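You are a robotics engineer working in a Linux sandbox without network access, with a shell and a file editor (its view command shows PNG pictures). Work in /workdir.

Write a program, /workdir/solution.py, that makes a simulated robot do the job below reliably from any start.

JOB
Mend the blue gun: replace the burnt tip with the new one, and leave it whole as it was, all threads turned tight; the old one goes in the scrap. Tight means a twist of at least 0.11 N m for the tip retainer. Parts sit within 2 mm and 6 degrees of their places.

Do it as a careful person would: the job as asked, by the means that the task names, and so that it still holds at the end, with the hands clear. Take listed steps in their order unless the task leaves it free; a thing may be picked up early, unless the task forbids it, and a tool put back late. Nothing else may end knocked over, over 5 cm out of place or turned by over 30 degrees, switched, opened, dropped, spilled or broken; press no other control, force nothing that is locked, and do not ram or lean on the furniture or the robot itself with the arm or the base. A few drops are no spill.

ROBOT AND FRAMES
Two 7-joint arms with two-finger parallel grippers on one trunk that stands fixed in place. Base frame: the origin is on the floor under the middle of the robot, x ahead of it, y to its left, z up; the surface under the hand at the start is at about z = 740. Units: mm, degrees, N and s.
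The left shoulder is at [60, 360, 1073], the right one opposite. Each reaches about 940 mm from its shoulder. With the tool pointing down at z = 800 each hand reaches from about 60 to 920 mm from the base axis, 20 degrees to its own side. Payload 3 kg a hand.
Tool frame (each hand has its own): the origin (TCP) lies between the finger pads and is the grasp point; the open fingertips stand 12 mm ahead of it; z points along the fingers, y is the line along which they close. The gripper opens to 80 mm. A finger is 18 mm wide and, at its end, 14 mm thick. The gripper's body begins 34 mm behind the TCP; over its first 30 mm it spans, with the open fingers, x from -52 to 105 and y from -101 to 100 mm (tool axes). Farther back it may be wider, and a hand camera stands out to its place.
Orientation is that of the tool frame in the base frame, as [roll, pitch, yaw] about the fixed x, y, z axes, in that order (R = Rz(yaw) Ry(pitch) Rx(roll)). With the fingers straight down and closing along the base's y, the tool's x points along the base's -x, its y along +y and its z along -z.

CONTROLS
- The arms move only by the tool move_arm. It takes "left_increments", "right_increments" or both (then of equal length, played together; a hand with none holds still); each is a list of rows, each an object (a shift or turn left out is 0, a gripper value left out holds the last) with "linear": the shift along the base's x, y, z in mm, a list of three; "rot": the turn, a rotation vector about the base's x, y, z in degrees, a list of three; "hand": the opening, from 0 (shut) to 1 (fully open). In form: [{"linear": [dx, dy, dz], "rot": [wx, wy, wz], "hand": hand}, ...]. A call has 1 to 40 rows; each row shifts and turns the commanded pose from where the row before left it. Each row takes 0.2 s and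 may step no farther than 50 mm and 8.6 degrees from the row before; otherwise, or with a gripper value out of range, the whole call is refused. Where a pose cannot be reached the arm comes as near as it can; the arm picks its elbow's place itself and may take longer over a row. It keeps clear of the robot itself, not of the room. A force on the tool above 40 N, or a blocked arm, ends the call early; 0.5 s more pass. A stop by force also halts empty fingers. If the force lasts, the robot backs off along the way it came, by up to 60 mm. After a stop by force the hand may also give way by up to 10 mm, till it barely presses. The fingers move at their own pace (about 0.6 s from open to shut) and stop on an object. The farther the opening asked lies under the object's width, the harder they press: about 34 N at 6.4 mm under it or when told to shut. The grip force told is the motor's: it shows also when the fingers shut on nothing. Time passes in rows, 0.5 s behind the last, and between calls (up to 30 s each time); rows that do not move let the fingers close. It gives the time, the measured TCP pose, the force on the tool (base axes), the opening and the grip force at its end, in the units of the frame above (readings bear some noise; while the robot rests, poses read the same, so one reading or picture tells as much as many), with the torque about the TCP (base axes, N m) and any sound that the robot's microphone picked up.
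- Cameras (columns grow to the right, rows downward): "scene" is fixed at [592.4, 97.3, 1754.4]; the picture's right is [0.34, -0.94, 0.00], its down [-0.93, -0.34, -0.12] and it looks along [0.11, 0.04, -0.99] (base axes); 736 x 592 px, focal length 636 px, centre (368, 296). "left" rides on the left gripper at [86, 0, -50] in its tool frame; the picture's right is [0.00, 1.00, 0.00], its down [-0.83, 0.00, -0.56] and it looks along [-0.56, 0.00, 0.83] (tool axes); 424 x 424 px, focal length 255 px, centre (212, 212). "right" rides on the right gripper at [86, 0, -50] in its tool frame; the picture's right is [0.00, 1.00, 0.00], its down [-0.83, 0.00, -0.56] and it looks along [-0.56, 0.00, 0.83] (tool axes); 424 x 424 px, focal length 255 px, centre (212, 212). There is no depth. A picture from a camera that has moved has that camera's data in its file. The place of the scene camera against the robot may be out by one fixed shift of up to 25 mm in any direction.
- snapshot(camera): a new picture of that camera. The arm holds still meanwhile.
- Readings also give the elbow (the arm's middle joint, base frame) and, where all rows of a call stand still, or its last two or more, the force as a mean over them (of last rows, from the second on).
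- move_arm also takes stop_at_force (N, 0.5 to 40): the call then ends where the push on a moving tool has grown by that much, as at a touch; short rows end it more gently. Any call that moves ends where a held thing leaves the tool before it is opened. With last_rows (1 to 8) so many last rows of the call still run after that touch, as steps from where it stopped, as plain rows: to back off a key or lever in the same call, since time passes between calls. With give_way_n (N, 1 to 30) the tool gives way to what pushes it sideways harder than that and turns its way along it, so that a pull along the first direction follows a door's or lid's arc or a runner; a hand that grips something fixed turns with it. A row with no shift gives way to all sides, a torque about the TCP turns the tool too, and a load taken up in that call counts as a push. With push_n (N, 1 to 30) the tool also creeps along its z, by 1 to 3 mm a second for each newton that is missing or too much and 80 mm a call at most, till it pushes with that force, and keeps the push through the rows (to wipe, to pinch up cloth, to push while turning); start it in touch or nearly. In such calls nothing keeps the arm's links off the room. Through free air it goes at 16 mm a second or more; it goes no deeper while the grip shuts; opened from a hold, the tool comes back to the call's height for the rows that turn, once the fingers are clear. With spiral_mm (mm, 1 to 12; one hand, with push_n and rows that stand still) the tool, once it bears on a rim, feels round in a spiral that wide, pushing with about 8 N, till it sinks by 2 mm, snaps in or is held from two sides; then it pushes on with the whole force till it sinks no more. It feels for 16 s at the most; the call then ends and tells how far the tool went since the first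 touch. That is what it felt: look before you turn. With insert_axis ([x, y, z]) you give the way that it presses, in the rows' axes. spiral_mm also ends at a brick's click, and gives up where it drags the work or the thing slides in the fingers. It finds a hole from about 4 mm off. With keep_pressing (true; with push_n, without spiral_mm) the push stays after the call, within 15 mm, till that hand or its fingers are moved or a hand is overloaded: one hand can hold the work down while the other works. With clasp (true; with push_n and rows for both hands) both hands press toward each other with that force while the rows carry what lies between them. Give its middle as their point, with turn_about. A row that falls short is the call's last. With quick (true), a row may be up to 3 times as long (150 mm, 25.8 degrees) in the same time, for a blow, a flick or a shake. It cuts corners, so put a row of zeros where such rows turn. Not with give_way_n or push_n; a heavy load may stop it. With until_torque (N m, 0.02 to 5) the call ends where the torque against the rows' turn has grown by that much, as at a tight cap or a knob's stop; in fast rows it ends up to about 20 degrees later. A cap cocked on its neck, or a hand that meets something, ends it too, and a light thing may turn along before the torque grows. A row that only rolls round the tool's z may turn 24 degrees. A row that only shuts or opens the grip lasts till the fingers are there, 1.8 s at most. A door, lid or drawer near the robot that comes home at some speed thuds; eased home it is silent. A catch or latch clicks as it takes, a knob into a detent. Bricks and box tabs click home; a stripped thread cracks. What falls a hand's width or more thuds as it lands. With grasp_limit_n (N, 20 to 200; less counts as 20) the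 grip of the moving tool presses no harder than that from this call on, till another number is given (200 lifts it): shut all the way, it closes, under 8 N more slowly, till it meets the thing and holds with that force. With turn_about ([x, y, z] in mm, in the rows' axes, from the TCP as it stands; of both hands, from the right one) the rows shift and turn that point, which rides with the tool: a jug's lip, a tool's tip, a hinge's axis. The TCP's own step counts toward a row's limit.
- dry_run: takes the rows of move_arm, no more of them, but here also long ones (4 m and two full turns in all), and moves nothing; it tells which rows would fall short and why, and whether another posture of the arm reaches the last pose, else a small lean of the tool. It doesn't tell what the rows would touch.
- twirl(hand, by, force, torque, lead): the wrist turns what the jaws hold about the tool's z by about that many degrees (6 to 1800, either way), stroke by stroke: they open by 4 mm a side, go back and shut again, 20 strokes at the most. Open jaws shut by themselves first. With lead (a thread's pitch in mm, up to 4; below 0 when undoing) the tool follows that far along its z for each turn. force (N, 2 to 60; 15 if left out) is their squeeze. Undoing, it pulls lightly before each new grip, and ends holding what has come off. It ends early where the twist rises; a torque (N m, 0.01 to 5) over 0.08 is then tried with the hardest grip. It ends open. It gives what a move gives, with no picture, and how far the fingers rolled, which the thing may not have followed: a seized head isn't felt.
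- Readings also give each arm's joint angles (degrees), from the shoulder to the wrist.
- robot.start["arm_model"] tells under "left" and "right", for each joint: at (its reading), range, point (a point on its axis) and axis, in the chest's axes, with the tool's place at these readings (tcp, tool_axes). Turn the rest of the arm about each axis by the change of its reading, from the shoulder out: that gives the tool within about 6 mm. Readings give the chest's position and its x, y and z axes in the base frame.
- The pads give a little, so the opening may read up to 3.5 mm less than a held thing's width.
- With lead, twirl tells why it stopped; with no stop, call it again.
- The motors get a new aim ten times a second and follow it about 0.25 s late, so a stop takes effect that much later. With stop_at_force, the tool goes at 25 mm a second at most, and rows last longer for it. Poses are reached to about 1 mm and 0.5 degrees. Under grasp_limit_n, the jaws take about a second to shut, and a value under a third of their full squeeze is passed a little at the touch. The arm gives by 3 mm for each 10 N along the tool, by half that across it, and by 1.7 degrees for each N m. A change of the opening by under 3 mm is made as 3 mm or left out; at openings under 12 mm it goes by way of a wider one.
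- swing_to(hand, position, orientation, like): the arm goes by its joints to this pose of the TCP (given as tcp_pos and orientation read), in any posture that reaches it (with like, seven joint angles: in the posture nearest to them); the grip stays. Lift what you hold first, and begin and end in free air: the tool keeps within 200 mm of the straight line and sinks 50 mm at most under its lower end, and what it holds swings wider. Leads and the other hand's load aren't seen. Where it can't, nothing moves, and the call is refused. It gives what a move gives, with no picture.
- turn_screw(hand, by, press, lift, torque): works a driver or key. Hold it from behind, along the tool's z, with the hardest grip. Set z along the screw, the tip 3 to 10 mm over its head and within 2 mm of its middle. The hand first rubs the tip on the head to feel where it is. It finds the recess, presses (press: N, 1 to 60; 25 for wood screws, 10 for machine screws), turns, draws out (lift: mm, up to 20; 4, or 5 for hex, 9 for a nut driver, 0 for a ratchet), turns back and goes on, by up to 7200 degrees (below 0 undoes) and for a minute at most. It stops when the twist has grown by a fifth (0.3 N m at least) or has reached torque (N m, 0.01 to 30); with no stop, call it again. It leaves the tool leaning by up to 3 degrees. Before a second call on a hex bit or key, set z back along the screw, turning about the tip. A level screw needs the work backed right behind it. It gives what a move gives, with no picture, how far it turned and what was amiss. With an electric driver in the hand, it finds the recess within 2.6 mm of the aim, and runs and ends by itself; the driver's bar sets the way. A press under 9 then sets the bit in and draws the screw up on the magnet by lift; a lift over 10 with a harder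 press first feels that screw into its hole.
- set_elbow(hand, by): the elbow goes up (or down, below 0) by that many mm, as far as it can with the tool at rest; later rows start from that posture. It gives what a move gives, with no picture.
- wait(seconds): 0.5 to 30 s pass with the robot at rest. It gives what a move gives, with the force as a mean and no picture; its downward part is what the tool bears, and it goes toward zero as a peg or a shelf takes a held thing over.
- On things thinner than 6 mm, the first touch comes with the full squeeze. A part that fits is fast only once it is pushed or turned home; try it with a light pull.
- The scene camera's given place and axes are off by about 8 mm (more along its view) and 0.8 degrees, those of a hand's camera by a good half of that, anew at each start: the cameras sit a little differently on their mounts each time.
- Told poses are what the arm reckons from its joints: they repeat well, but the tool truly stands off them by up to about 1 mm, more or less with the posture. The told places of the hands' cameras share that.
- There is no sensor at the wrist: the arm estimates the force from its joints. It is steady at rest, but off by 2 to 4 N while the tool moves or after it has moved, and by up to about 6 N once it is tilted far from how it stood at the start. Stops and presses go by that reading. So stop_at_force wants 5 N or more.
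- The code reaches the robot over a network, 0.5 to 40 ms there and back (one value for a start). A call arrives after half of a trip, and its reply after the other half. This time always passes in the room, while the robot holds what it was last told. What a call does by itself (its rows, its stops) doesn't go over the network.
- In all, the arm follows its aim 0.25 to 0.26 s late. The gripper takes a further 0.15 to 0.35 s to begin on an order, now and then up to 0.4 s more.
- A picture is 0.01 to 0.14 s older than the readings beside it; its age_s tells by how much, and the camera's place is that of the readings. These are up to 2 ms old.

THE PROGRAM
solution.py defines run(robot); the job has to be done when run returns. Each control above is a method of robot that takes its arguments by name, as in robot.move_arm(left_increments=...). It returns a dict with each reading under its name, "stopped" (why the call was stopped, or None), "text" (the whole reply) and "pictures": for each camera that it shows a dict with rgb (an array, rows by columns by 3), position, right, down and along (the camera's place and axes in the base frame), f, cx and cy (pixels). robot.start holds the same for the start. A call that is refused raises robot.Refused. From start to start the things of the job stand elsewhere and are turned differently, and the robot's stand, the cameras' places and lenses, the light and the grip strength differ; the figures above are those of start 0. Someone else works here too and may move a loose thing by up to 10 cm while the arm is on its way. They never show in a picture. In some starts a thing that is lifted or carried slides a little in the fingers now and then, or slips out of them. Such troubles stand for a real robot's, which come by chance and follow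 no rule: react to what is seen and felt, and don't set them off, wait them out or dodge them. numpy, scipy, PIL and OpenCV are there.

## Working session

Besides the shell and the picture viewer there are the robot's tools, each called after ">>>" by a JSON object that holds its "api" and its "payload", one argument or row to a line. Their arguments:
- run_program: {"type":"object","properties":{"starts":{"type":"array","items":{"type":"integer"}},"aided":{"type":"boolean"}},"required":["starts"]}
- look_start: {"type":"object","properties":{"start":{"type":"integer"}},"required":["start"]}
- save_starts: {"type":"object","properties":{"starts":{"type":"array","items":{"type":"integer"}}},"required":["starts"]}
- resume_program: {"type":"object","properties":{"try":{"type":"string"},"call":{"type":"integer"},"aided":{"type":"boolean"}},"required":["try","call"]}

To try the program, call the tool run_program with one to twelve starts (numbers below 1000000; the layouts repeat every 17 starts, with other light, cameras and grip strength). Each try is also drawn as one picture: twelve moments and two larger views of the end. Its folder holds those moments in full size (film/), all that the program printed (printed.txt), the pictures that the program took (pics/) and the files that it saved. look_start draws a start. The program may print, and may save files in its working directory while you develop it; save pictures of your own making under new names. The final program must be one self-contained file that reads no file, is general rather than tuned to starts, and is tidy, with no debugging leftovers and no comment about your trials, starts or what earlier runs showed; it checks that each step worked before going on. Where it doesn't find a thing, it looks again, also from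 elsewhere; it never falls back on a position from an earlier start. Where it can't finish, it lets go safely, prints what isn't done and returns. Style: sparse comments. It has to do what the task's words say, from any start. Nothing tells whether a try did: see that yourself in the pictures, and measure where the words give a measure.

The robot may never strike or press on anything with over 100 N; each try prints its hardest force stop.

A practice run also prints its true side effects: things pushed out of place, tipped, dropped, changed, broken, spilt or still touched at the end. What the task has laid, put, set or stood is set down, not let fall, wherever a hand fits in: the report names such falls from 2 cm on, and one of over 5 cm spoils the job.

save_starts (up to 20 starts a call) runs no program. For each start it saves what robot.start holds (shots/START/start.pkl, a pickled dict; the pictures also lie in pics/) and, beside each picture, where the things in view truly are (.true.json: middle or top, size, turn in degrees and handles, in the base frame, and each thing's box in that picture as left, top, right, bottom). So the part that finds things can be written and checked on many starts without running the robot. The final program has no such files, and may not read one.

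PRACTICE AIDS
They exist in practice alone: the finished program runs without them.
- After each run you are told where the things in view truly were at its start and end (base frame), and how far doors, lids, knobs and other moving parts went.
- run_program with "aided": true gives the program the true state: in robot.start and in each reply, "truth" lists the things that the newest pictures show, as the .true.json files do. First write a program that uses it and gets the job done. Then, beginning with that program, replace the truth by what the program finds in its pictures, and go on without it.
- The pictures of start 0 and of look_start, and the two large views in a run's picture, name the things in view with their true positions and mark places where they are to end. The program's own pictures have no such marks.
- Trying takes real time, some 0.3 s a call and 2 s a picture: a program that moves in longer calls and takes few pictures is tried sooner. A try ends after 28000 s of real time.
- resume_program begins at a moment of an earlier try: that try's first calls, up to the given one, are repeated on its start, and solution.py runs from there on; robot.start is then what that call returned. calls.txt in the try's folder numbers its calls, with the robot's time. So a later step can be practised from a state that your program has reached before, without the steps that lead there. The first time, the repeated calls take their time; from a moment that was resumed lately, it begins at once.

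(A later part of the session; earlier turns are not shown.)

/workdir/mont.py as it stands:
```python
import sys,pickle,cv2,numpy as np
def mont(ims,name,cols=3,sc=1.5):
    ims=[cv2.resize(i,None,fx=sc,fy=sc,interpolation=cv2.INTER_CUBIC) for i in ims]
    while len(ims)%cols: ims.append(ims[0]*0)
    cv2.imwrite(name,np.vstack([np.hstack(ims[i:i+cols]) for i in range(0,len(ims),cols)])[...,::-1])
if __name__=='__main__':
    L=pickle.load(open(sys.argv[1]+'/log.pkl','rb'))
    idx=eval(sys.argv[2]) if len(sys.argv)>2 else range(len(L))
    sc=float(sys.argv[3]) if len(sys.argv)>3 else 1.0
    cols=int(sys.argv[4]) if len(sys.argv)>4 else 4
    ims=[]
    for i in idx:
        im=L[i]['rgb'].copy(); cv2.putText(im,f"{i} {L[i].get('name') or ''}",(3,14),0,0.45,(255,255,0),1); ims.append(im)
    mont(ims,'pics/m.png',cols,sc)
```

>>> {"api": "run_program", "payload": {
  "starts": [102,103,104,105,106,107,109,110,112,114,115,117],
  "aided": true
}}

```text
start 102: the program ran to its end; ended at 14 s after 15 calls; force stops 0; side effects: none; picture: runs/011_start102/film.png
truly, at the start (base frame, mm): new tip middle [644.0, 131.0, 761.0], turned -109.0 degrees; tip retainer middle [730.0, 90.0, 856.0], turned -90.0 degrees; gas nozzle middle [730.0, 90.0, 856.0], turned -90.0 degrees; burnt tip middle [730.0, 90.0, 869.0], turned -90.0 degrees; scrap top [871.0, -23.0, 744.0], turned -80.0 degrees; turned boss middle [680.0, -200.0, 751.0], turned -90.0 degrees; copper clamp pad middle [680.0, -280.0, 745.0], turned -90.0 degrees; foot plate middle [777.0, -255.0, 763.0], turned -90.0 degrees; red star knob middle [670.0, -370.0, 753.0], turned -90.0 degrees; tip holder middle [710.0, -26.0, 747.0], turned -79.0 degrees
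truly, at the end (base frame, mm): new tip middle [644.0, 131.0, 761.0], turned -109.0 degrees; tip retainer middle [730.0, 90.0, 856.0], turned -90.0 degrees; gas nozzle middle [730.0, 90.0, 856.0], turned -90.0 degrees; burnt tip middle [730.0, 90.0, 869.0], turned -90.0 degrees; scrap top [871.0, -23.0, 744.0], turned -80.0 degrees; tip holder middle [710.0, -26.0, 747.0], turned -79.0 degrees; scrap tray middle [871.0, -23.0, 754.0], turned -80.0 degrees; turned boss middle [680.0, -200.0, 751.0], turned -90.0 degrees; red star knob middle [670.0, -370.0, 753.0], turned -90.0 degrees; foot plate middle [777.0, -255.0, 763.0], turned -90.0 degrees; copper clamp pad middle [680.0, -280.0, 745.0], turned -90.0 degrees; locating pin middle [665.0, -727.0, 767.0], turned -90.0 degrees; plate rest middle [825.0, -255.0, 750.0], turned -90.0 degrees; welding gun leaflet middle [1090.0, 74.0, 873.0], turned -92.0 degrees; pin holder middle [665.0, -755.0, 751.0], turned -90.0 degrees; bronze impeller middle [700.0, 570.0, 749.0], turned -90.0 degrees
{'name': 'new tip', 'centre': [644.0, 131.0, 761.0], 'size': [13.0, 13.0, 43.0], 'yaw': -109.0, 'tilt': 0, 'foot_top_z': [740.0, 783.0]}

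start 103: the program ran to its end; ended at 16 s after 15 calls; force stops 0; side effects: none; picture: runs/011_start103/film.png
truly, at the start (base frame, mm): new tip middle [652.0, -103.0, 761.0], turned 128.0 degrees; tip retainer middle [730.0, 90.0, 856.0], turned -90.0 degrees; gas nozzle middle [730.0, 90.0, 856.0], turned -90.0 degrees; burnt tip middle [730.0, 90.0, 869.0], turned -90.0 degrees; scrap top [875.0, -53.0, 744.0], turned -110.0 degrees; turned boss middle [680.0, -200.0, 751.0], turned -90.0 degrees; copper clamp pad middle [680.0, -280.0, 745.0], turned -90.0 degrees; red star knob middle [670.0, -370.0, 753.0], turned -90.0 degrees; foot plate middle [777.0, -255.0, 763.0], turned -90.0 degrees
truly, at the end (base frame, mm): new tip middle [652.0, -103.0, 761.0], turned 128.0 degrees; tip retainer middle [730.0, 90.0, 856.0], turned -90.0 degrees; gas nozzle middle [730.0, 90.0, 856.0], turned -90.0 degrees; burnt tip middle [730.0, 90.0, 869.0], turned -90.0 degrees; scrap top [875.0, -53.0, 744.0], turned -110.0 degrees; turned boss middle [680.0, -200.0, 751.0], turned -90.0 degrees; tip holder middle [725.0, -15.0, 747.0], turned -89.0 degrees; copper clamp pad middle [680.0, -280.0, 745.0], turned -90.0 degrees; foot plate middle [777.0, -255.0, 763.0], turned -90.0 degrees; scrap tray middle [875.0, -53.0, 754.0], turned -110.0 degrees; plate rest middle [825.0, -255.0, 750.0], turned -90.0 degrees; top plate middle [873.0, -255.0, 763.0], turned -90.0 degrees; red star knob middle [670.0, -370.0, 753.0], turned -90.0 degrees; bronze impeller middle [700.0, 570.0, 749.0], turned -90.0 degrees; welding gun leaflet middle [1067.0, 0.0, 873.0], turned -92.0 degrees
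{'name': 'new tip', 'centre': [652.0, -103.0, 761.0], 'size': [13.0, 13.0, 43.0], 'yaw': 128.0, 'tilt': 0, 'foot_top_z': [740.0, 783.0]}

start 104: the program ran to its end; ended at 15 s after 15 calls; force stops 0; side effects: none; picture: runs/011_start104/film.png
truly, at the start (base frame, mm): new tip middle [643.0, -163.0, 761.0], turned -146.0 degrees; gas nozzle middle [780.0, -60.0, 856.0], turned -90.0 degrees; burnt tip middle [780.0, -60.0, 869.0], turned -90.0 degrees; scrap top [882.0, -156.0, 744.0], turned -107.0 degrees; turned boss middle [730.0, -350.0, 751.0], turned -90.0 degrees; copper clamp pad middle [730.0, -430.0, 745.0], turned -90.0 degrees; tip holder middle [728.0, -137.0, 747.0], turned -55.0 degrees; red star knob middle [720.0, -520.0, 753.0], turned -90.0 degrees
truly, at the end (base frame, mm): new tip middle [643.0, -163.0, 761.0], turned -146.0 degrees; gas nozzle middle [780.0, -60.0, 856.0], turned -90.0 degrees; burnt tip middle [780.0, -60.0, 869.0], turned -90.0 degrees; scrap top [882.0, -156.0, 744.0], turned -107.0 degrees; tip holder middle [728.0, -137.0, 747.0], turned -55.0 degrees; turned boss middle [730.0, -350.0, 751.0], turned -90.0 degrees; scrap tray middle [882.0, -156.0, 754.0], turned -107.0 degrees; foot plate middle [827.0, -405.0, 763.0], turned -90.0 degrees; plate rest middle [875.0, -405.0, 750.0], turned -90.0 degrees; top plate middle [923.0, -405.0, 763.0], turned -90.0 degrees; bronze impeller middle [750.0, 420.0, 749.0], turned -90.0 degrees
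{'name': 'new tip', 'centre': [643.0, -163.0, 761.0], 'size': [13.0, 13.0, 43.0], 'yaw': -146.0, 'tilt': 0, 'foot_top_z': [740.0, 783.0]}

start 105: the program ran to its end; ended at 16 s after 15 calls; force stops 0; side effects: none; picture: runs/011_start105/film.png
truly, at the start (base frame, mm): new tip middle [640.0, 70.0, 761.0], turned -18.0 degrees; gas nozzle middle [730.0, -10.0, 856.0], turned -90.0 degrees; burnt tip middle [730.0, -10.0, 869.0], turned -90.0 degrees; scrap top [833.0, -112.0, 744.0], turned -102.0 degrees
truly, at the end (base frame, mm): new tip middle [640.0, 70.0, 761.0], turned -18.0 degrees; gas nozzle middle [730.0, -10.0, 856.0], turned -90.0 degrees; burnt tip middle [730.0, -10.0, 869.0], turned -90.0 degrees; scrap top [833.0, -112.0, 744.0], turned -102.0 degrees; tip holder middle [652.0, -111.0, 747.0], turned -94.0 degrees; scrap tray middle [833.0, -112.0, 754.0], turned -102.0 degrees; red star knob middle [670.0, -470.0, 753.0], turned -90.0 degrees; turned boss middle [680.0, -300.0, 751.0], turned -90.0 degrees; copper clamp pad middle [680.0, -380.0, 745.0], turned -90.0 degrees; bronze impeller middle [700.0, 470.0, 749.0], turned -90.0 degrees; foot plate middle [777.0, -355.0, 763.0], turned -90.0 degrees; steel coupling hub middle [790.0, 470.0, 749.0], turned -70.0 degrees
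{'name': 'new tip', 'centre': [640.0, 70.0, 761.0], 'size': [13.0, 13.0, 43.0], 'yaw': -18.0, 'tilt': 0, 'foot_top_z': [740.0, 783.0]}

start 106: the program ran to its end; ended at 13 s after 13 calls; force stops 0; side effects: none; picture: runs/011_start106/film.png
truly, at the start (base frame, mm): new tip middle [715.0, 11.0, 761.0], turned -28.0 degrees; tip retainer middle [730.0, 90.0, 856.0], turned -90.0 degrees; gas nozzle middle [730.0, 90.0, 856.0], turned -90.0 degrees; burnt tip middle [730.0, 90.0, 869.0], turned -90.0 degrees; scrap top [823.0, 11.0, 744.0], turned -99.0 degrees; turned boss middle [680.0, -200.0, 751.0], turned -90.0 degrees; tip holder middle [603.0, 42.0, 747.0], turned -114.0 degrees; copper clamp pad middle [680.0, -280.0, 745.0], turned -90.0 degrees
truly, at the end (base frame, mm): new tip middle [715.0, 11.0, 761.0], turned -28.0 degrees; gas nozzle middle [730.0, 90.0, 856.0], turned -90.0 degrees; scrap top [823.0, 11.0, 744.0], turned -99.0 degrees; scrap tray middle [823.0, 11.0, 754.0], turned -99.0 degrees; tip holder middle [603.0, 42.0, 747.0], turned -114.0 degrees; turned boss middle [680.0, -200.0, 751.0], turned -90.0 degrees; foot plate middle [777.0, -255.0, 763.0], turned -90.0 degrees; plate rest middle [825.0, -255.0, 750.0], turned -90.0 degrees; copper clamp pad middle [680.0, -280.0, 745.0], turned -90.0 degrees; top plate middle [873.0, -255.0, 763.0], turned -90.0 degrees; red star knob middle [670.0, -370.0, 753.0], turned -90.0 degrees; welding gun leaflet middle [1087.0, 45.0, 873.0], turned -98.0 degrees; locating pin middle [665.0, -727.0, 767.0], turned -90.0 degrees; pin holder middle [665.0, -755.0, 751.0], turned -90.0 degrees
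{'name': 'new tip', 'centre': [715.0, 11.0, 761.0], 'size': [13.0, 13.0, 43.0], 'yaw': -28.0, 'tilt': 0, 'foot_top_z': [740.0, 783.0]}

start 107: the program ran to its end; ended at 14 s after 13 calls; force stops 0; side effects: none; picture: runs/011_start107/film.png
truly, at the start (base frame, mm): new tip middle [683.0, -113.0, 761.0], turned 113.0 degrees; gas nozzle middle [730.0, -210.0, 856.0], turned -90.0 degrees; burnt tip middle [730.0, -210.0, 869.0], turned -90.0 degrees; scrap top [841.0, -228.0, 744.0], turned -61.0 degrees; tip holder middle [709.0, -393.0, 747.0], turned -74.0 degrees; turned boss middle [680.0, -500.0, 751.0], turned -90.0 degrees; bronze impeller middle [700.0, 270.0, 749.0], turned -90.0 degrees
truly, at the end (base frame, mm): new tip middle [683.0, -113.0, 761.0], turned 113.0 degrees; gas nozzle middle [730.0, -210.0, 856.0], turned -90.0 degrees; burnt tip middle [730.0, -210.0, 869.0], turned -90.0 degrees; scrap top [841.0, -228.0, 744.0], turned -61.0 degrees; scrap tray middle [841.0, -228.0, 754.0], turned -61.0 degrees; tip holder middle [709.0, -393.0, 747.0], turned -74.0 degrees; bronze impeller middle [700.0, 270.0, 749.0], turned -90.0 degrees; steel coupling hub middle [790.0, 270.0, 749.0], turned -70.0 degrees; welding gun leaflet middle [1107.0, -235.0, 873.0], turned -91.0 degrees
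{'name': 'new tip', 'centre': [683.0, -113.0, 761.0], 'size': [13.0, 13.0, 43.0], 'yaw': 113.0, 'tilt': 0, 'foot_top_z': [740.0, 783.0]}

start 109: the program ran to its end; ended at 14 s after 13 calls; force stops 0; side effects: none; picture: runs/011_start109/film.png
truly, at the start (base frame, mm): new tip middle [664.0, -6.0, 761.0], turned -158.0 degrees; gas nozzle middle [730.0, 90.0, 856.0], turned -90.0 degrees; scrap top [861.0, -109.0, 744.0], turned -104.0 degrees; turned boss middle [680.0, -200.0, 751.0], turned -90.0 degrees; copper clamp pad middle [680.0, -280.0, 745.0], turned -90.0 degrees; red star knob middle [670.0, -370.0, 753.0], turned -90.0 degrees; foot plate middle [777.0, -255.0, 763.0], turned -90.0 degrees; plate rest middle [825.0, -255.0, 750.0], turned -90.0 degrees; top plate middle [873.0, -255.0, 763.0], turned -90.0 degrees
truly, at the end (base frame, mm): new tip middle [664.0, -6.0, 761.0], turned -158.0 degrees; gas nozzle middle [730.0, 90.0, 856.0], turned -90.0 degrees; burnt tip middle [730.0, 90.0, 869.0], turned -90.0 degrees; scrap top [861.0, -109.0, 744.0], turned -104.0 degrees; tip holder middle [810.0, 65.0, 747.0], turned -116.0 degrees; turned boss middle [680.0, -200.0, 751.0], turned -90.0 degrees; scrap tray middle [861.0, -109.0, 754.0], turned -104.0 degrees; foot plate middle [777.0, -255.0, 763.0], turned -90.0 degrees; copper clamp pad middle [680.0, -280.0, 745.0], turned -90.0 degrees; plate rest middle [825.0, -255.0, 750.0], turned -90.0 degrees; top plate middle [873.0, -255.0, 763.0], turned -90.0 degrees; red star knob middle [670.0, -370.0, 753.0], turned -90.0 degrees; welding gun leaflet middle [1083.0, -48.0, 873.0], turned -91.0 degrees
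{'name': 'new tip', 'centre': [664.0, -6.0, 761.0], 'size': [13.0, 13.0, 43.0], 'yaw': -158.0, 'tilt': 0, 'foot_top_z': [740.0, 783.0]}

start 110: the program ran to its end; ended at 17 s after 15 calls; force stops 0; side effects: none; picture: runs/011_start110/film.png
truly, at the start (base frame, mm): new tip middle [788.0, -58.0, 761.0], turned -114.0 degrees; gas nozzle middle [730.0, 90.0, 856.0], turned -90.0 degrees; scrap top [885.0, 124.0, 744.0], turned -108.0 degrees; turned boss middle [680.0, -200.0, 751.0], turned -90.0 degrees; copper clamp pad middle [680.0, -280.0, 745.0], turned -90.0 degrees; red star knob middle [670.0, -370.0, 753.0], turned -90.0 degrees; foot plate middle [777.0, -255.0, 763.0], turned -90.0 degrees; plate rest middle [825.0, -255.0, 750.0], turned -90.0 degrees; top plate middle [873.0, -255.0, 763.0], turned -90.0 degrees
truly, at the end (base frame, mm): new tip middle [788.0, -58.0, 761.0], turned -114.0 degrees; gas nozzle middle [730.0, 90.0, 856.0], turned -90.0 degrees; burnt tip middle [730.0, 90.0, 869.0], turned -90.0 degrees; scrap top [885.0, 124.0, 744.0], turned -108.0 degrees; tip holder middle [708.0, -8.0, 747.0], turned -73.0 degrees; turned boss middle [680.0, -200.0, 751.0], turned -90.0 degrees; foot plate middle [777.0, -255.0, 763.0], turned -90.0 degrees; plate rest middle [825.0, -255.0, 750.0], turned -90.0 degrees; scrap tray middle [885.0, 124.0, 754.0], turned -108.0 degrees; top plate middle [873.0, -255.0, 763.0], turned -90.0 degrees; copper clamp pad middle [680.0, -280.0, 745.0], turned -90.0 degrees; welding gun leaflet middle [1082.0, 25.0, 873.0], turned -85.0 degrees; red star knob middle [670.0, -370.0, 753.0], turned -90.0 degrees
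{'name': 'new tip', 'centre': [788.0, -58.0, 761.0], 'size': [13.0, 13.0, 43.0], 'yaw': -114.0, 'tilt': 0, 'foot_top_z': [740.0, 783.0]}

start 112: the program ran to its end; ended at 16 s after 15 calls; force stops 0; side effects: none; picture: runs/011_start112/film.png
truly, at the start (base frame, mm): new tip middle [807.0, -149.0, 761.0], turned -44.0 degrees; gas nozzle middle [730.0, 90.0, 856.0], turned -90.0 degrees; burnt tip middle [730.0, 90.0, 869.0], turned -90.0 degrees; scrap top [849.0, 25.0, 744.0], turned -83.0 degrees; turned boss middle [680.0, -200.0, 751.0], turned -90.0 degrees; copper clamp pad middle [680.0, -280.0, 745.0], turned -90.0 degrees; red star knob middle [670.0, -370.0, 753.0], turned -90.0 degrees; foot plate middle [777.0, -255.0, 763.0], turned -90.0 degrees; tip holder middle [661.0, -1.0, 747.0], turned -67.0 degrees
truly, at the end (base frame, mm): new tip middle [807.0, -149.0, 761.0], turned -44.0 degrees; gas nozzle middle [730.0, 90.0, 856.0], turned -90.0 degrees; burnt tip middle [730.0, 90.0, 869.0], turned -90.0 degrees; scrap top [849.0, 25.0, 744.0], turned -83.0 degrees; foot plate middle [777.0, -255.0, 763.0], turned -90.0 degrees; plate rest middle [825.0, -255.0, 750.0], turned -90.0 degrees; top plate middle [873.0, -255.0, 763.0], turned -90.0 degrees; turned boss middle [680.0, -200.0, 751.0], turned -90.0 degrees; scrap tray middle [849.0, 25.0, 754.0], turned -83.0 degrees; copper clamp pad middle [680.0, -280.0, 745.0], turned -90.0 degrees; tip holder middle [661.0, -1.0, 747.0], turned -67.0 degrees; red star knob middle [670.0, -370.0, 753.0], turned -90.0 degrees; welding gun leaflet middle [1060.0, 3.0, 873.0], turned -92.0 degrees
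{'name': 'new tip', 'centre': [807.0, -149.0, 761.0], 'size': [13.0, 13.0, 43.0], 'yaw': -44.0, 'tilt': 0, 'foot_top_z': [740.0, 783.0]}

start 114: the program ran to its end; ended at 15 s after 15 calls; force stops 0; side effects: none; picture: runs/011_start114/film.png
truly, at the start (base frame, mm): new tip middle [579.0, -163.0, 761.0], turned 41.0 degrees; gas nozzle middle [730.0, -110.0, 856.0], turned -90.0 degrees; scrap top [908.0, -210.0, 744.0], turned -83.0 degrees; turned boss middle [680.0, -400.0, 751.0], turned -90.0 degrees; tip holder middle [763.0, -285.0, 747.0], turned -121.0 degrees; copper clamp pad middle [680.0, -480.0, 745.0], turned -90.0 degrees; foot plate middle [777.0, -455.0, 763.0], turned -90.0 degrees; red star knob middle [670.0, -570.0, 753.0], turned -90.0 degrees; bronze impeller middle [700.0, 370.0, 749.0], turned -90.0 degrees; plate rest middle [825.0, -455.0, 750.0], turned -90.0 degrees
truly, at the end (base frame, mm): new tip middle [579.0, -163.0, 761.0], turned 41.0 degrees; gas nozzle middle [730.0, -110.0, 856.0], turned -90.0 degrees; tip holder middle [763.0, -285.0, 747.0], turned -121.0 degrees; scrap tray middle [908.0, -210.0, 754.0], turned -83.0 degrees; foot plate middle [777.0, -455.0, 763.0], turned -90.0 degrees; bronze impeller middle [700.0, 370.0, 749.0], turned -90.0 degrees; plate rest middle [825.0, -455.0, 750.0], turned -90.0 degrees; top plate middle [873.0, -455.0, 763.0], turned -90.0 degrees; steel coupling hub middle [790.0, 370.0, 749.0], turned -70.0 degrees
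{'name': 'new tip', 'centre': [579.0, -163.0, 761.0], 'size': [13.0, 13.0, 43.0], 'yaw': 41.0, 'tilt': 0, 'foot_top_z': [740.0, 783.0]}

start 115: the program ran to its end; ended at 17 s after 15 calls; force stops 0; side effects: none; picture: runs/011_start115/film.png
truly, at the start (base frame, mm): new tip middle [796.0, -157.0, 761.0], turned -123.0 degrees; gas nozzle middle [730.0, 90.0, 856.0], turned -90.0 degrees; burnt tip middle [730.0, 90.0, 869.0], turned -90.0 degrees; scrap top [837.0, -8.0, 744.0], turned -56.0 degrees; turned boss middle [680.0, -200.0, 751.0], turned -90.0 degrees; copper clamp pad middle [680.0, -280.0, 745.0], turned -90.0 degrees; red star knob middle [670.0, -370.0, 753.0], turned -90.0 degrees; tip holder middle [696.0, -66.0, 747.0], turned -106.0 degrees; foot plate middle [777.0, -255.0, 763.0], turned -90.0 degrees; plate rest middle [825.0, -255.0, 750.0], turned -90.0 degrees
truly, at the end (base frame, mm): new tip middle [796.0, -157.0, 761.0], turned -123.0 degrees; gas nozzle middle [730.0, 90.0, 856.0], turned -90.0 degrees; burnt tip middle [730.0, 90.0, 869.0], turned -90.0 degrees; scrap top [837.0, -8.0, 744.0], turned -56.0 degrees; foot plate middle [777.0, -255.0, 763.0], turned -90.0 degrees; plate rest middle [825.0, -255.0, 750.0], turned -90.0 degrees; top plate middle [873.0, -255.0, 763.0], turned -90.0 degrees; turned boss middle [680.0, -200.0, 751.0], turned -90.0 degrees; tip holder middle [696.0, -66.0, 747.0], turned -106.0 degrees; scrap tray middle [837.0, -8.0, 754.0], turned -56.0 degrees; copper clamp pad middle [680.0, -280.0, 745.0], turned -90.0 degrees; red star knob middle [670.0, -370.0, 753.0], turned -90.0 degrees; welding gun leaflet middle [1034.0, -41.0, 873.0], turned -90.0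 degrees
{'name': 'new tip', 'centre': [796.0, -157.0, 761.0], 'size': [13.0, 13.0, 43.0], 'yaw': -123.0, 'tilt': 0, 'foot_top_z': [740.0, 783.0]}

start 117: the program ran to its end; ended at 16 s after 15 calls; force stops 0; side effects: none; picture: runs/011_start117/film.png
truly, at the start (base frame, mm): new tip middle [810.0, -205.0, 761.0], turned 141.0 degrees; gas nozzle middle [730.0, 40.0, 856.0], turned -90.0 degrees; burnt tip middle [730.0, 40.0, 869.0], turned -90.0 degrees; scrap top [879.0, -24.0, 744.0], turned -85.0 degrees; turned boss middle [680.0, -250.0, 751.0], turned -90.0 degrees; copper clamp pad middle [680.0, -330.0, 745.0], turned -90.0 degrees; red star knob middle [670.0, -420.0, 753.0], turned -90.0 degrees; tip holder middle [625.0, -107.0, 747.0], turned -62.0 degrees; foot plate middle [777.0, -305.0, 763.0], turned -90.0 degrees; plate rest middle [825.0, -305.0, 750.0], turned -90.0 degrees
truly, at the end (base frame, mm): new tip middle [810.0, -205.0, 761.0], turned 141.0 degrees; gas nozzle middle [730.0, 40.0, 856.0], turned -90.0 degrees; burnt tip middle [730.0, 40.0, 869.0], turned -90.0 degrees; scrap top [879.0, -24.0, 744.0], turned -85.0 degrees; foot plate middle [777.0, -305.0, 763.0], turned -90.0 degrees; plate rest middle [825.0, -305.0, 750.0], turned -90.0 degrees; top plate middle [873.0, -305.0, 763.0], turned -90.0 degrees; turned boss middle [680.0, -250.0, 751.0], turned -90.0 degrees; copper clamp pad middle [680.0, -330.0, 745.0], turned -90.0 degrees; scrap tray middle [879.0, -24.0, 754.0], turned -85.0 degrees; tip holder middle [625.0, -107.0, 747.0], turned -62.0 degrees; red star knob middle [670.0, -420.0, 753.0], turned -90.0 degrees; welding gun leaflet middle [1077.0, -90.0, 873.0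], turned -86.0 degrees
{'name': 'new tip', 'centre': [810.0, -205.0, 761.0], 'size': [13.0, 13.0, 43.0], 'yaw': 141.0, 'tilt': 0, 'foot_top_z': [740.0, 783.0]}
```

```bash
cd /workdir; ls -la --time-style=full-iso runs
```

```text
total 92
drwxr-xr-x 23 agent agent 4096 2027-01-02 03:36:22.655896101 +0000 .
drwxr-xr-x  6 agent agent 4096 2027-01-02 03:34:55.687892433 +0000 ..
drwxr-xr-x  3 agent agent 4096 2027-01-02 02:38:59.654055284 +0000 002_start1
drwxr-xr-x  4 agent agent 4096 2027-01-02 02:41:10.630060808 +0000 003_start0
drwxr-xr-x  4 agent agent 4096 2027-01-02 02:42:16.130063571 +0000 004_start0
drwxr-xr-x  4 agent agent 4096 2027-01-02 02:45:09.910070901 +0000 005_start0
drwxr-xr-x  4 agent agent 4096 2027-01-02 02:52:19.158089006 +0000 006_start0
drwxr-xr-x  4 agent agent 4096 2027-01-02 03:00:02.274108539 +0000 007_start0
drwxr-xr-x  4 agent agent 4096 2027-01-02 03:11:02.655831990 +0000 008_start0
drwxr-xr-x  4 agent agent 4096 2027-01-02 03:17:29.047848287 +0000 009_start0
drwxr-xr-x  4 agent agent 4096 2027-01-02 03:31:41.951884261 +0000 010_start0
drwxr-xr-x  4 agent agent 4096 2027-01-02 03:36:26.195896250 +0000 011_start102
drwxr-xr-x  4 agent agent 4096 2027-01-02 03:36:26.927896281 +0000 011_start103
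drwxr-xr-x  4 agent agent 4096 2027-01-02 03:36:51.211897305 +0000 011_start104
drwxr-xr-x  4 agent agent 4096 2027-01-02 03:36:02.407895247 +0000 011_start105
drwxr-xr-x  4 agent agent 4096 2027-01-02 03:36:47.151897134 +0000 011_start106
drwxr-xr-x  4 agent agent 4096 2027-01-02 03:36:43.339896973 +0000 011_start107
drwxr-xr-x  4 agent agent 4096 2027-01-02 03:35:57.119895024 +0000 011_start109
drwxr-xr-x  4 agent agent 4096 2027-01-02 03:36:29.967896409 +0000 011_start110
drwxr-xr-x  4 agent agent 4096 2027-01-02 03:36:28.023896327 +0000 011_start112
drwxr-xr-x  4 agent agent 4096 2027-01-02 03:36:03.227895281 +0000 011_start114
drwxr-xr-x  4 agent agent 4096 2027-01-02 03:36:01.727895218 +0000 011_start115
drwxr-xr-x  4 agent agent 4096 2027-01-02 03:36:50.427897272 +0000 011_start117
```

```bash
cd /workdir; python3 - <<'E'
import pickle,glob,cv2,numpy as np
from mont import mont
ims=[]
for d in ['106','107','110','115']:
    L=pickle.load(open(f'runs/011_start{d}/log.pkl','rb'))
    ims+= [L[i]['rgb'] for i in (0,1,2,-1)]
mont(ims,'pics/m.png',4,1.0)
# mean finger image
L=pickle.load(open('runs/004_start0/log.pkl','rb'))
m=np.mean([l['rgb'].astype(float) for l in L],0)
g=np.mean([np.hypot(cv2.Sobel(l['rgb'].mean(2),-1,1,0),cv2.Sobel(l['rgb'].mean(2),-1,0,1)) for l in L],0)
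a=cv2.resize(((m[280:424,290:424]/255)**0.7*255).astype(np.uint8),None,fx=7,fy=7,interpolation=cv2.INTER_CUBIC)
b=cv2.resize(np.clip(g[280:424,290:424]**0.7*6,0,255).astype(np.uint8),None,fx=7,fy=7,interpolation=cv2.INTER_CUBIC)
cv2.imwrite('pics/f.png',np.hstack([a[...,::-1],np.dstack([b]*3)]))
E
```

```text
(no output)
```

View /workdir/pics/m.png

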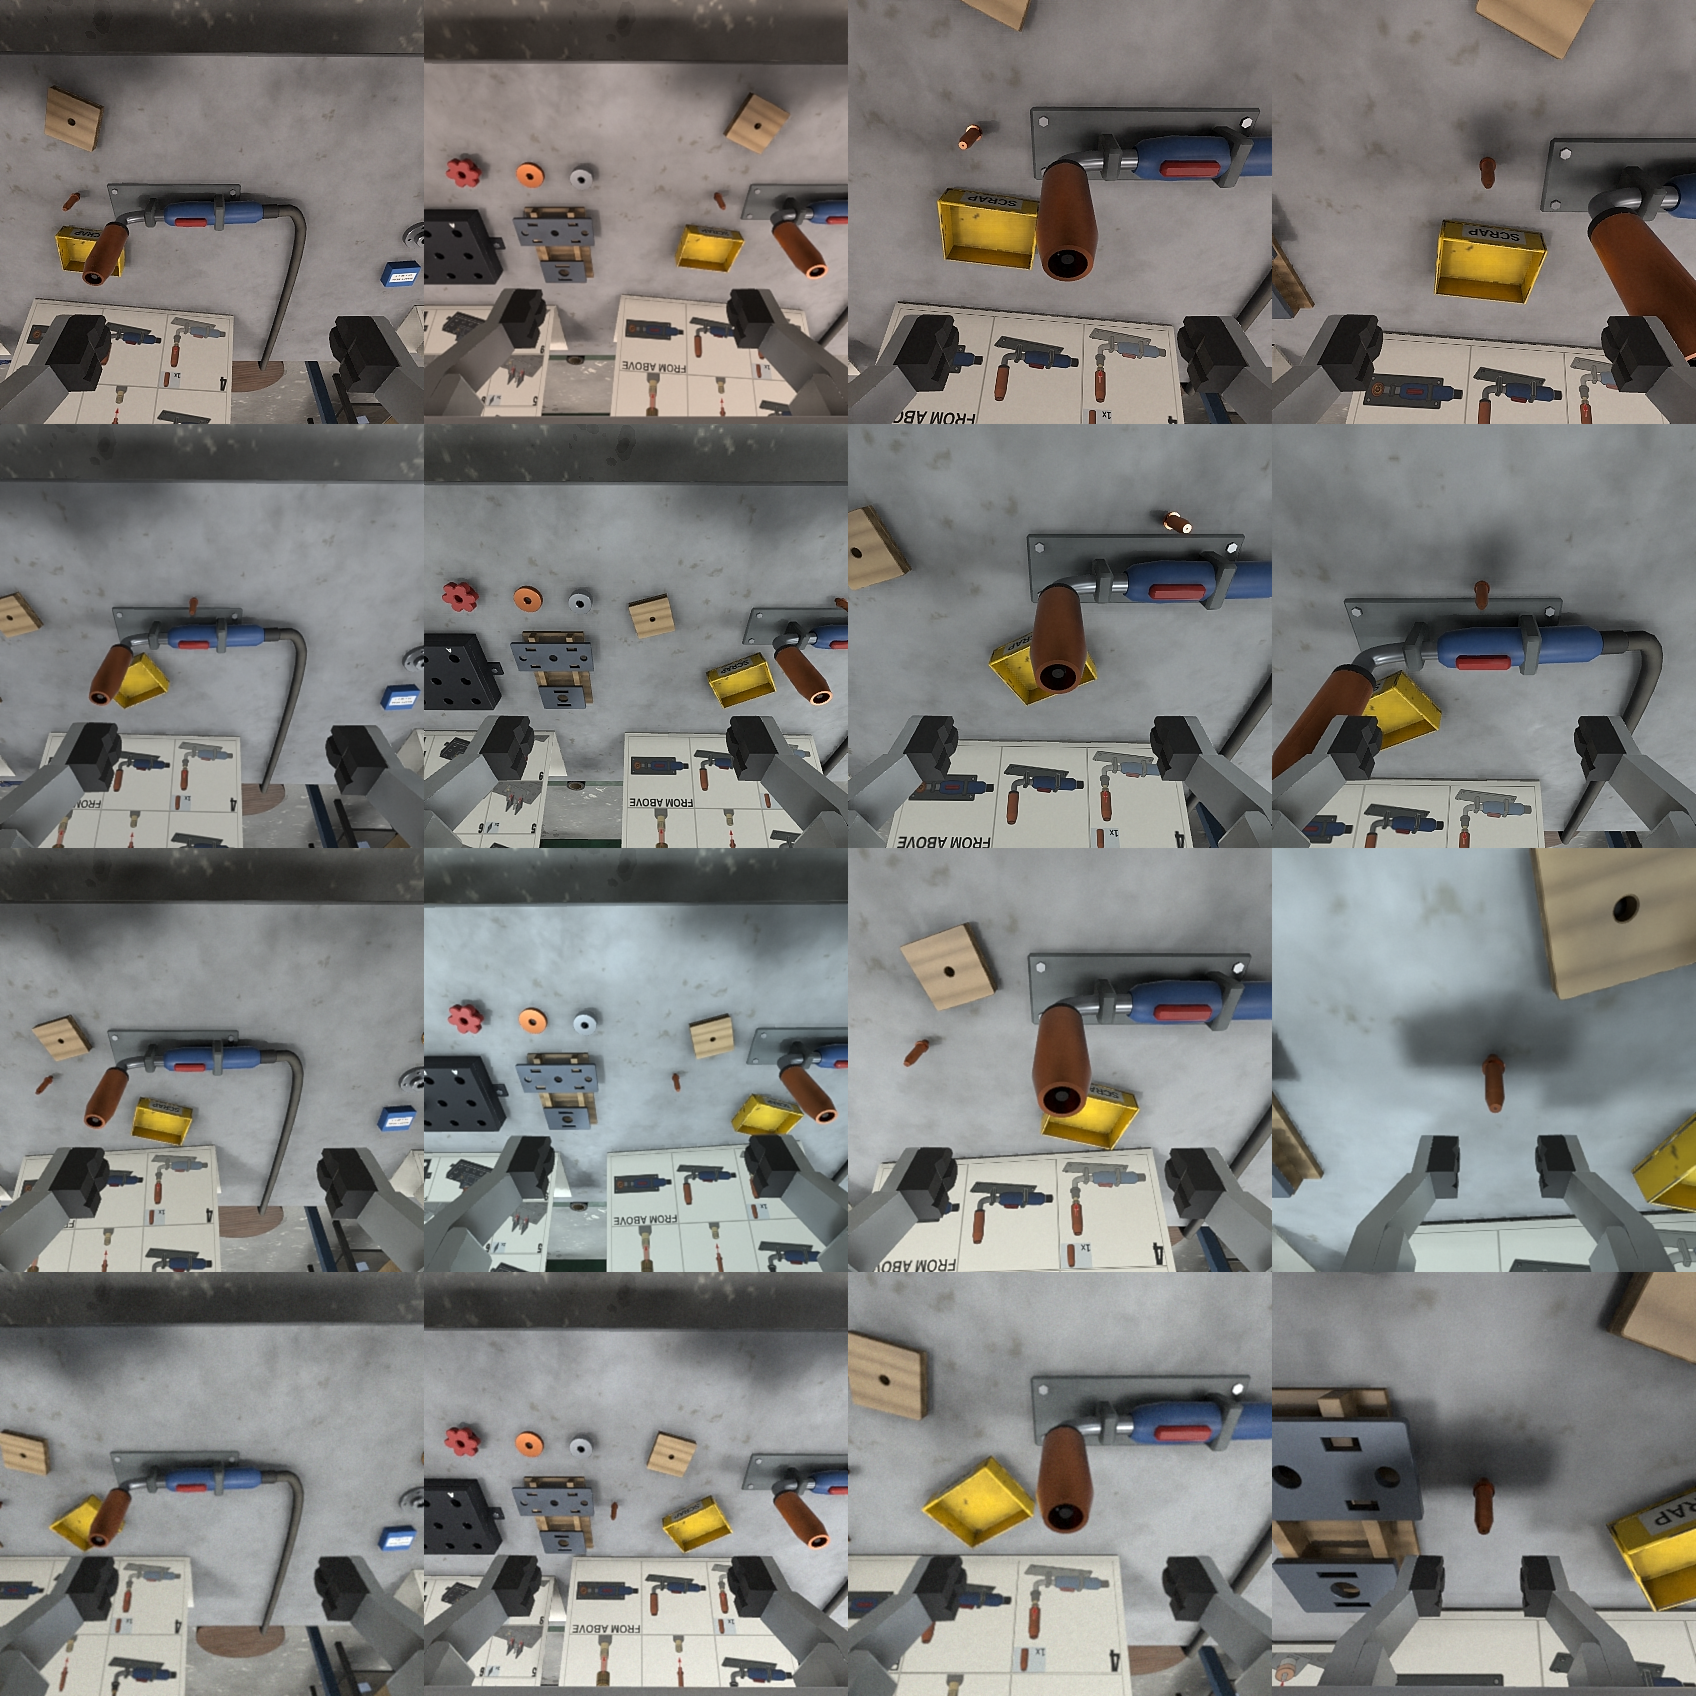

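View /workdir/pics/f.png

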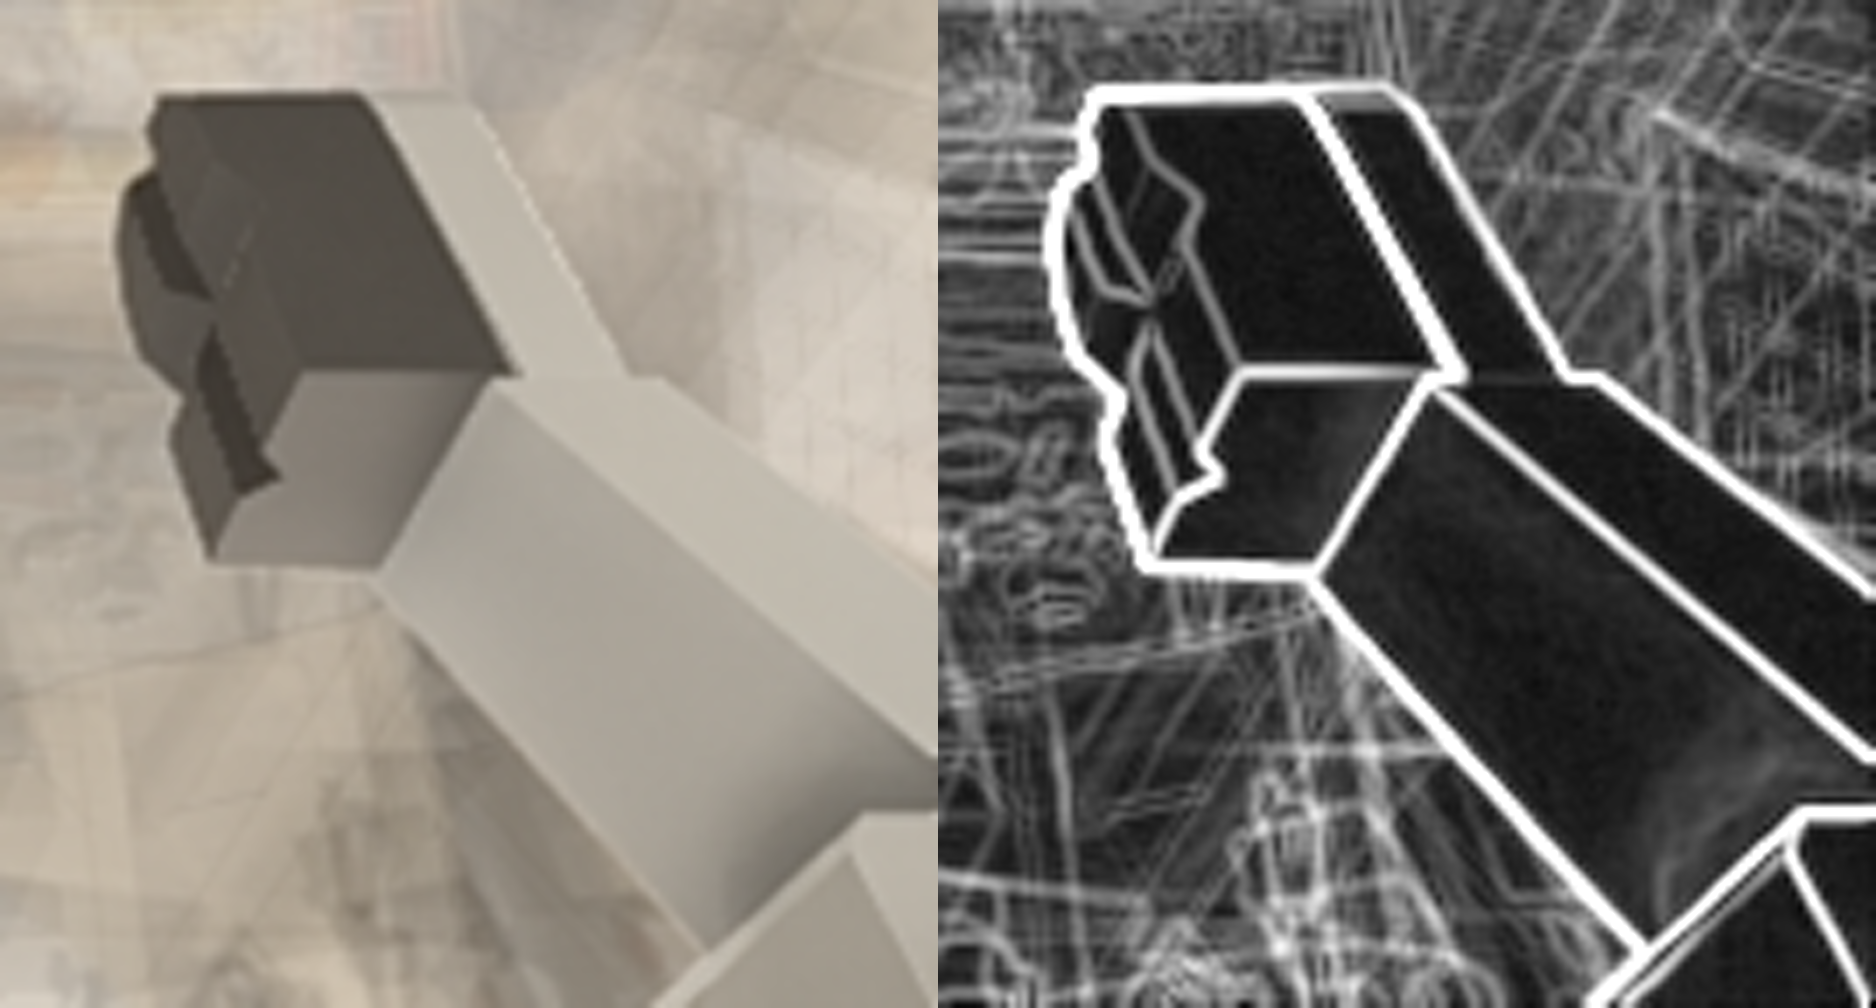

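```bash
cd /workdir; cat > ba.py <<'E'
import pickle,cv2,numpy as np,itertools
from scipy.optimize import least_squares
from scipy.spatial.transform import Rotation as Rot
L=pickle.load(open('runs/004_start0/log.pkl','rb'))
sift=cv2.SIFT_create(contrastThreshold=0.02)
F=[]
for l in L:
    g=cv2.cvtColor(cv2.resize(l['rgb'],None,fx=2,fy=2,interpolation=cv2.INTER_CUBIC),cv2.COLOR_RGB2GRAY)
    m=np.full(g.shape,255,np.uint8); m[570:,:250]=0; m[570:,590:]=0
    k,d=sift.detectAndCompute(g,m)
    F.append(((np.array([q.pt for q in k])-0.25+0.5)/2,d))
def cam(l,x):
    A=np.array([l['right'],l['down'],l['along']]).T
    return l['position']+l['R']@x[:3], A@Rot.from_rotvec(x[3:6],degrees=True).as_matrix()
M=[]
for i,j in itertools.combinations(range(len(L)),2):
    ms=cv2.BFMatcher().knnMatch(F[i][1],F[j][1],k=2)
    ms=[a for a,b in ms if a.distance<0.7*b.distance]
    if len(ms)>3: M.append((i,j,F[i][0][[m.queryIdx for m in ms]],F[j][0][[m.trainIdx for m in ms]]))
def res(x):
    out=[]
    for i,j,a,b in M:
        ci,Ai=cam(L[i],x); cj,Aj=cam(L[j],x)
        u=np.c_[(a-212)/254.8,np.ones(len(a))]@Ai.T; v=np.c_[(b-212)/254.8,np.ones(len(a))]@Aj.T
        u/=np.linalg.norm(u,axis=1)[:,None]; v/=np.linalg.norm(v,axis=1)[:,None]
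        t=cj-ci; t/=np.linalg.norm(t)
        n=np.cross(t,u); n2=np.cross(t,v)
        out.append((n*v).sum(1)/np.sqrt((n**2).sum(1)+(n2**2).sum(1))*254.8)
    return np.concatenate(out)
r=least_squares(res,np.zeros(6),loss='cauchy',f_scale=1.0); r=least_squares(res,r.x,loss='cauchy',f_scale=0.3)
print(r.x.round(2),len(r.fun),np.median(abs(r.fun)), np.sqrt(np.diag(np.linalg.inv(r.jac.T@r.jac)))*0.3)
c=np.array([84.9,0.3,-50.4])+r.x[:3]
A=np.array([[0,1,0],[-.8271,0,-.5621],[-.5621,0,.8271]]).T@Rot.from_rotvec(r.x[3:],degrees=True).as_matrix()
def bp(X,Y,ax,val):
    u=290+(X+.5)/7; v=280+(Y+.5)/7
    d=A@np.array([(u-212)/254.8,(v-212)/254.8,1]); return (c+d*(val-c[ax])/d[ax]).round(1)
for n,X,Y,xx in [('A',185,95,9),('B',362,95,9),('C',520,372,9),('D',303,372,9),('E',210,562,-9),('F',378,570,-9),('G',458,92,9),('H',632,377,9),('I',662,377,9),('J',492,380,9),('J2',938,755,9),('I2',938,570,9),('F2',708,945,-9),('g1',215,160,9),('g2',262,195,9),('g3',248,245,9),('E2',170,430,-9)]:
    print(n,bp(X,Y,0,xx), bp(X,Y,1,40.05))
E
python3 ba.py
```

```text
[ 0.36  2.74  1.98 -0.54 -0.1   0.34] 4204 0.41446475461455123 [0.22751109 0.09754452 0.19931965 0.02163678 0.02028998 0.00745857]
A [ 9.  40.1  9.8] [ 9.2 40.   9.7]
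B [ 9.  49.1  9.8] [24.  40.  -1.7]
C [ 9. 50. -5.] [ 25.1  40.  -14.1]
D [ 9.  40.4 -4.9] [ 9.6 40.  -5.3]
E [-9.  40.6 -4.5] [-7.6 40.  -5.2]
F [-9.  48.9 -5. ] [  9.1  40.  -13.3]
G [ 9.  54.1  9.9] [30.  40.  -6.1]
H [ 9.  54.8 -5.2] [ 30.7  40.  -17.5]
I [ 9.  56.1 -5.2] [ 32.1  40.  -18.3]
J [ 9.  48.5 -5.3] [ 23.2  40.  -13.4]
J2 [  9.   58.2 -19.9] [ 34.1  40.  -29.3]
I2 [  9.   62.7 -13.4] [ 38.   40.  -26.7]
F2 [ -9.   56.5 -20.3] [ 20.  40. -29.]
g1 [ 9.  40.3  6. ] [ 9.5 40.   5.6]
g2 [ 9.  41.9  4. ] [12.6 40.   1.5]
g3 [ 9.  40.2  1.3] [ 9.3 40.   1.1]
E2 [-9.  40.8  2.2] [-7.1 40.   1.1]
```

```bash
cd /workdir; python3 - <<'E'
import pickle,cv2,numpy as np
L7=pickle.load(open('runs/007_start0/log.pkl','rb'));L8=pickle.load(open('runs/008_start0/log.pkl','rb'));L5=pickle.load(open('runs/005_start0/log.pkl','rb'))
def crop(l,c,r,w=70,h=180,s=5): return cv2.resize(((l['rgb'][r:r+h,c-w//2:c+w//2]/255)**0.7*255).astype(np.uint8),None,fx=s,fy=s,interpolation=cv2.INTER_CUBIC)
cv2.imwrite('pics/m.png',np.hstack([crop(L7[5],208,135),crop(L5[10],206,135),crop(L7[9],206,230),crop(L8[6],205,200),crop(L8[8],205,200)])[...,::-1])
# colour statistics
import glob
def chroma(l,pts):
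    im=l['rgb'].astype(float); wb=np.median(im[70:170].reshape(-1,3),0); im=im/wb
    return wb.round(),[(im[r,c]).round(2) for c,r in pts]
for d,pts in [('106',[(110,245),(72,202),(70,258),(72,108),(230,212),(192,222),(122,200)]),('107',[(112,240),(193,180),(150,260),(10,185),(230,212),(192,222),(122,200)]),('110',[(110,240),(45,236),(160,272),(55,180),(230,212),(192,222),(122,200)]),('115',[(112,240),(45,236),(80,250),(20,170),(230,212),(192,218),(122,196)])]:
    L=pickle.load(open(f'runs/011_start{d}/log.pkl','rb')); print(d,chroma(L[0],pts))
print(chroma(L7[0],[(205,300),(205,345),(110,270),(60,110),(206,262),(205,190),(390,40)]))
E
```

```text
106 (array([134., 127., 125.]), [array([0.54, 0.31, 0.17]), array([0.5 , 0.27, 0.14]), array([0.78, 0.61, 0.15]), array([0.8 , 0.67, 0.51]), array([0.41, 0.55, 0.8 ]), array([0.97, 0.34, 0.31]), array([0.66, 0.69, 0.68])])
107 (array([138., 141., 143.]), [array([0.49, 0.27, 0.15]), array([0.57, 0.33, 0.22]), array([1.23, 1.  , 0.29]), array([1.08, 0.91, 0.69]), array([0.47, 0.6 , 0.86]), array([1.13, 0.45, 0.43]), array([0.6 , 0.62, 0.62])])
110 (array([142., 145., 145.]), [array([0.56, 0.31, 0.17]), array([0.63, 0.34, 0.21]), array([1.56, 1.3 , 0.37]), array([1.3 , 1.12, 0.9 ]), array([0.6 , 0.73, 0.99]), array([1.07, 0.5 , 0.49]), array([0.71, 0.74, 0.74])])
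115 (array([155., 158., 158.]), [array([0.55, 0.32, 0.18]), array([0.99, 0.97, 0.99]), array([1.19, 0.97, 0.29]), array([1.23, 1.05, 0.79]), array([0.57, 0.72, 1.  ]), array([1.03, 0.46, 0.43]), array([0.63, 0.64, 0.64])])
(array([137., 125., 104.]), [array([0.62, 0.5 , 0.19]), array([0.31, 0.17, 0.  ]), array([1.6 , 1.34, 0.32]), array([1.27, 1.11, 0.94]), array([0.3 , 0.27, 0.28]), array([0.24, 0.25, 0.24]), array([0.61, 0.37, 0.24])])
```

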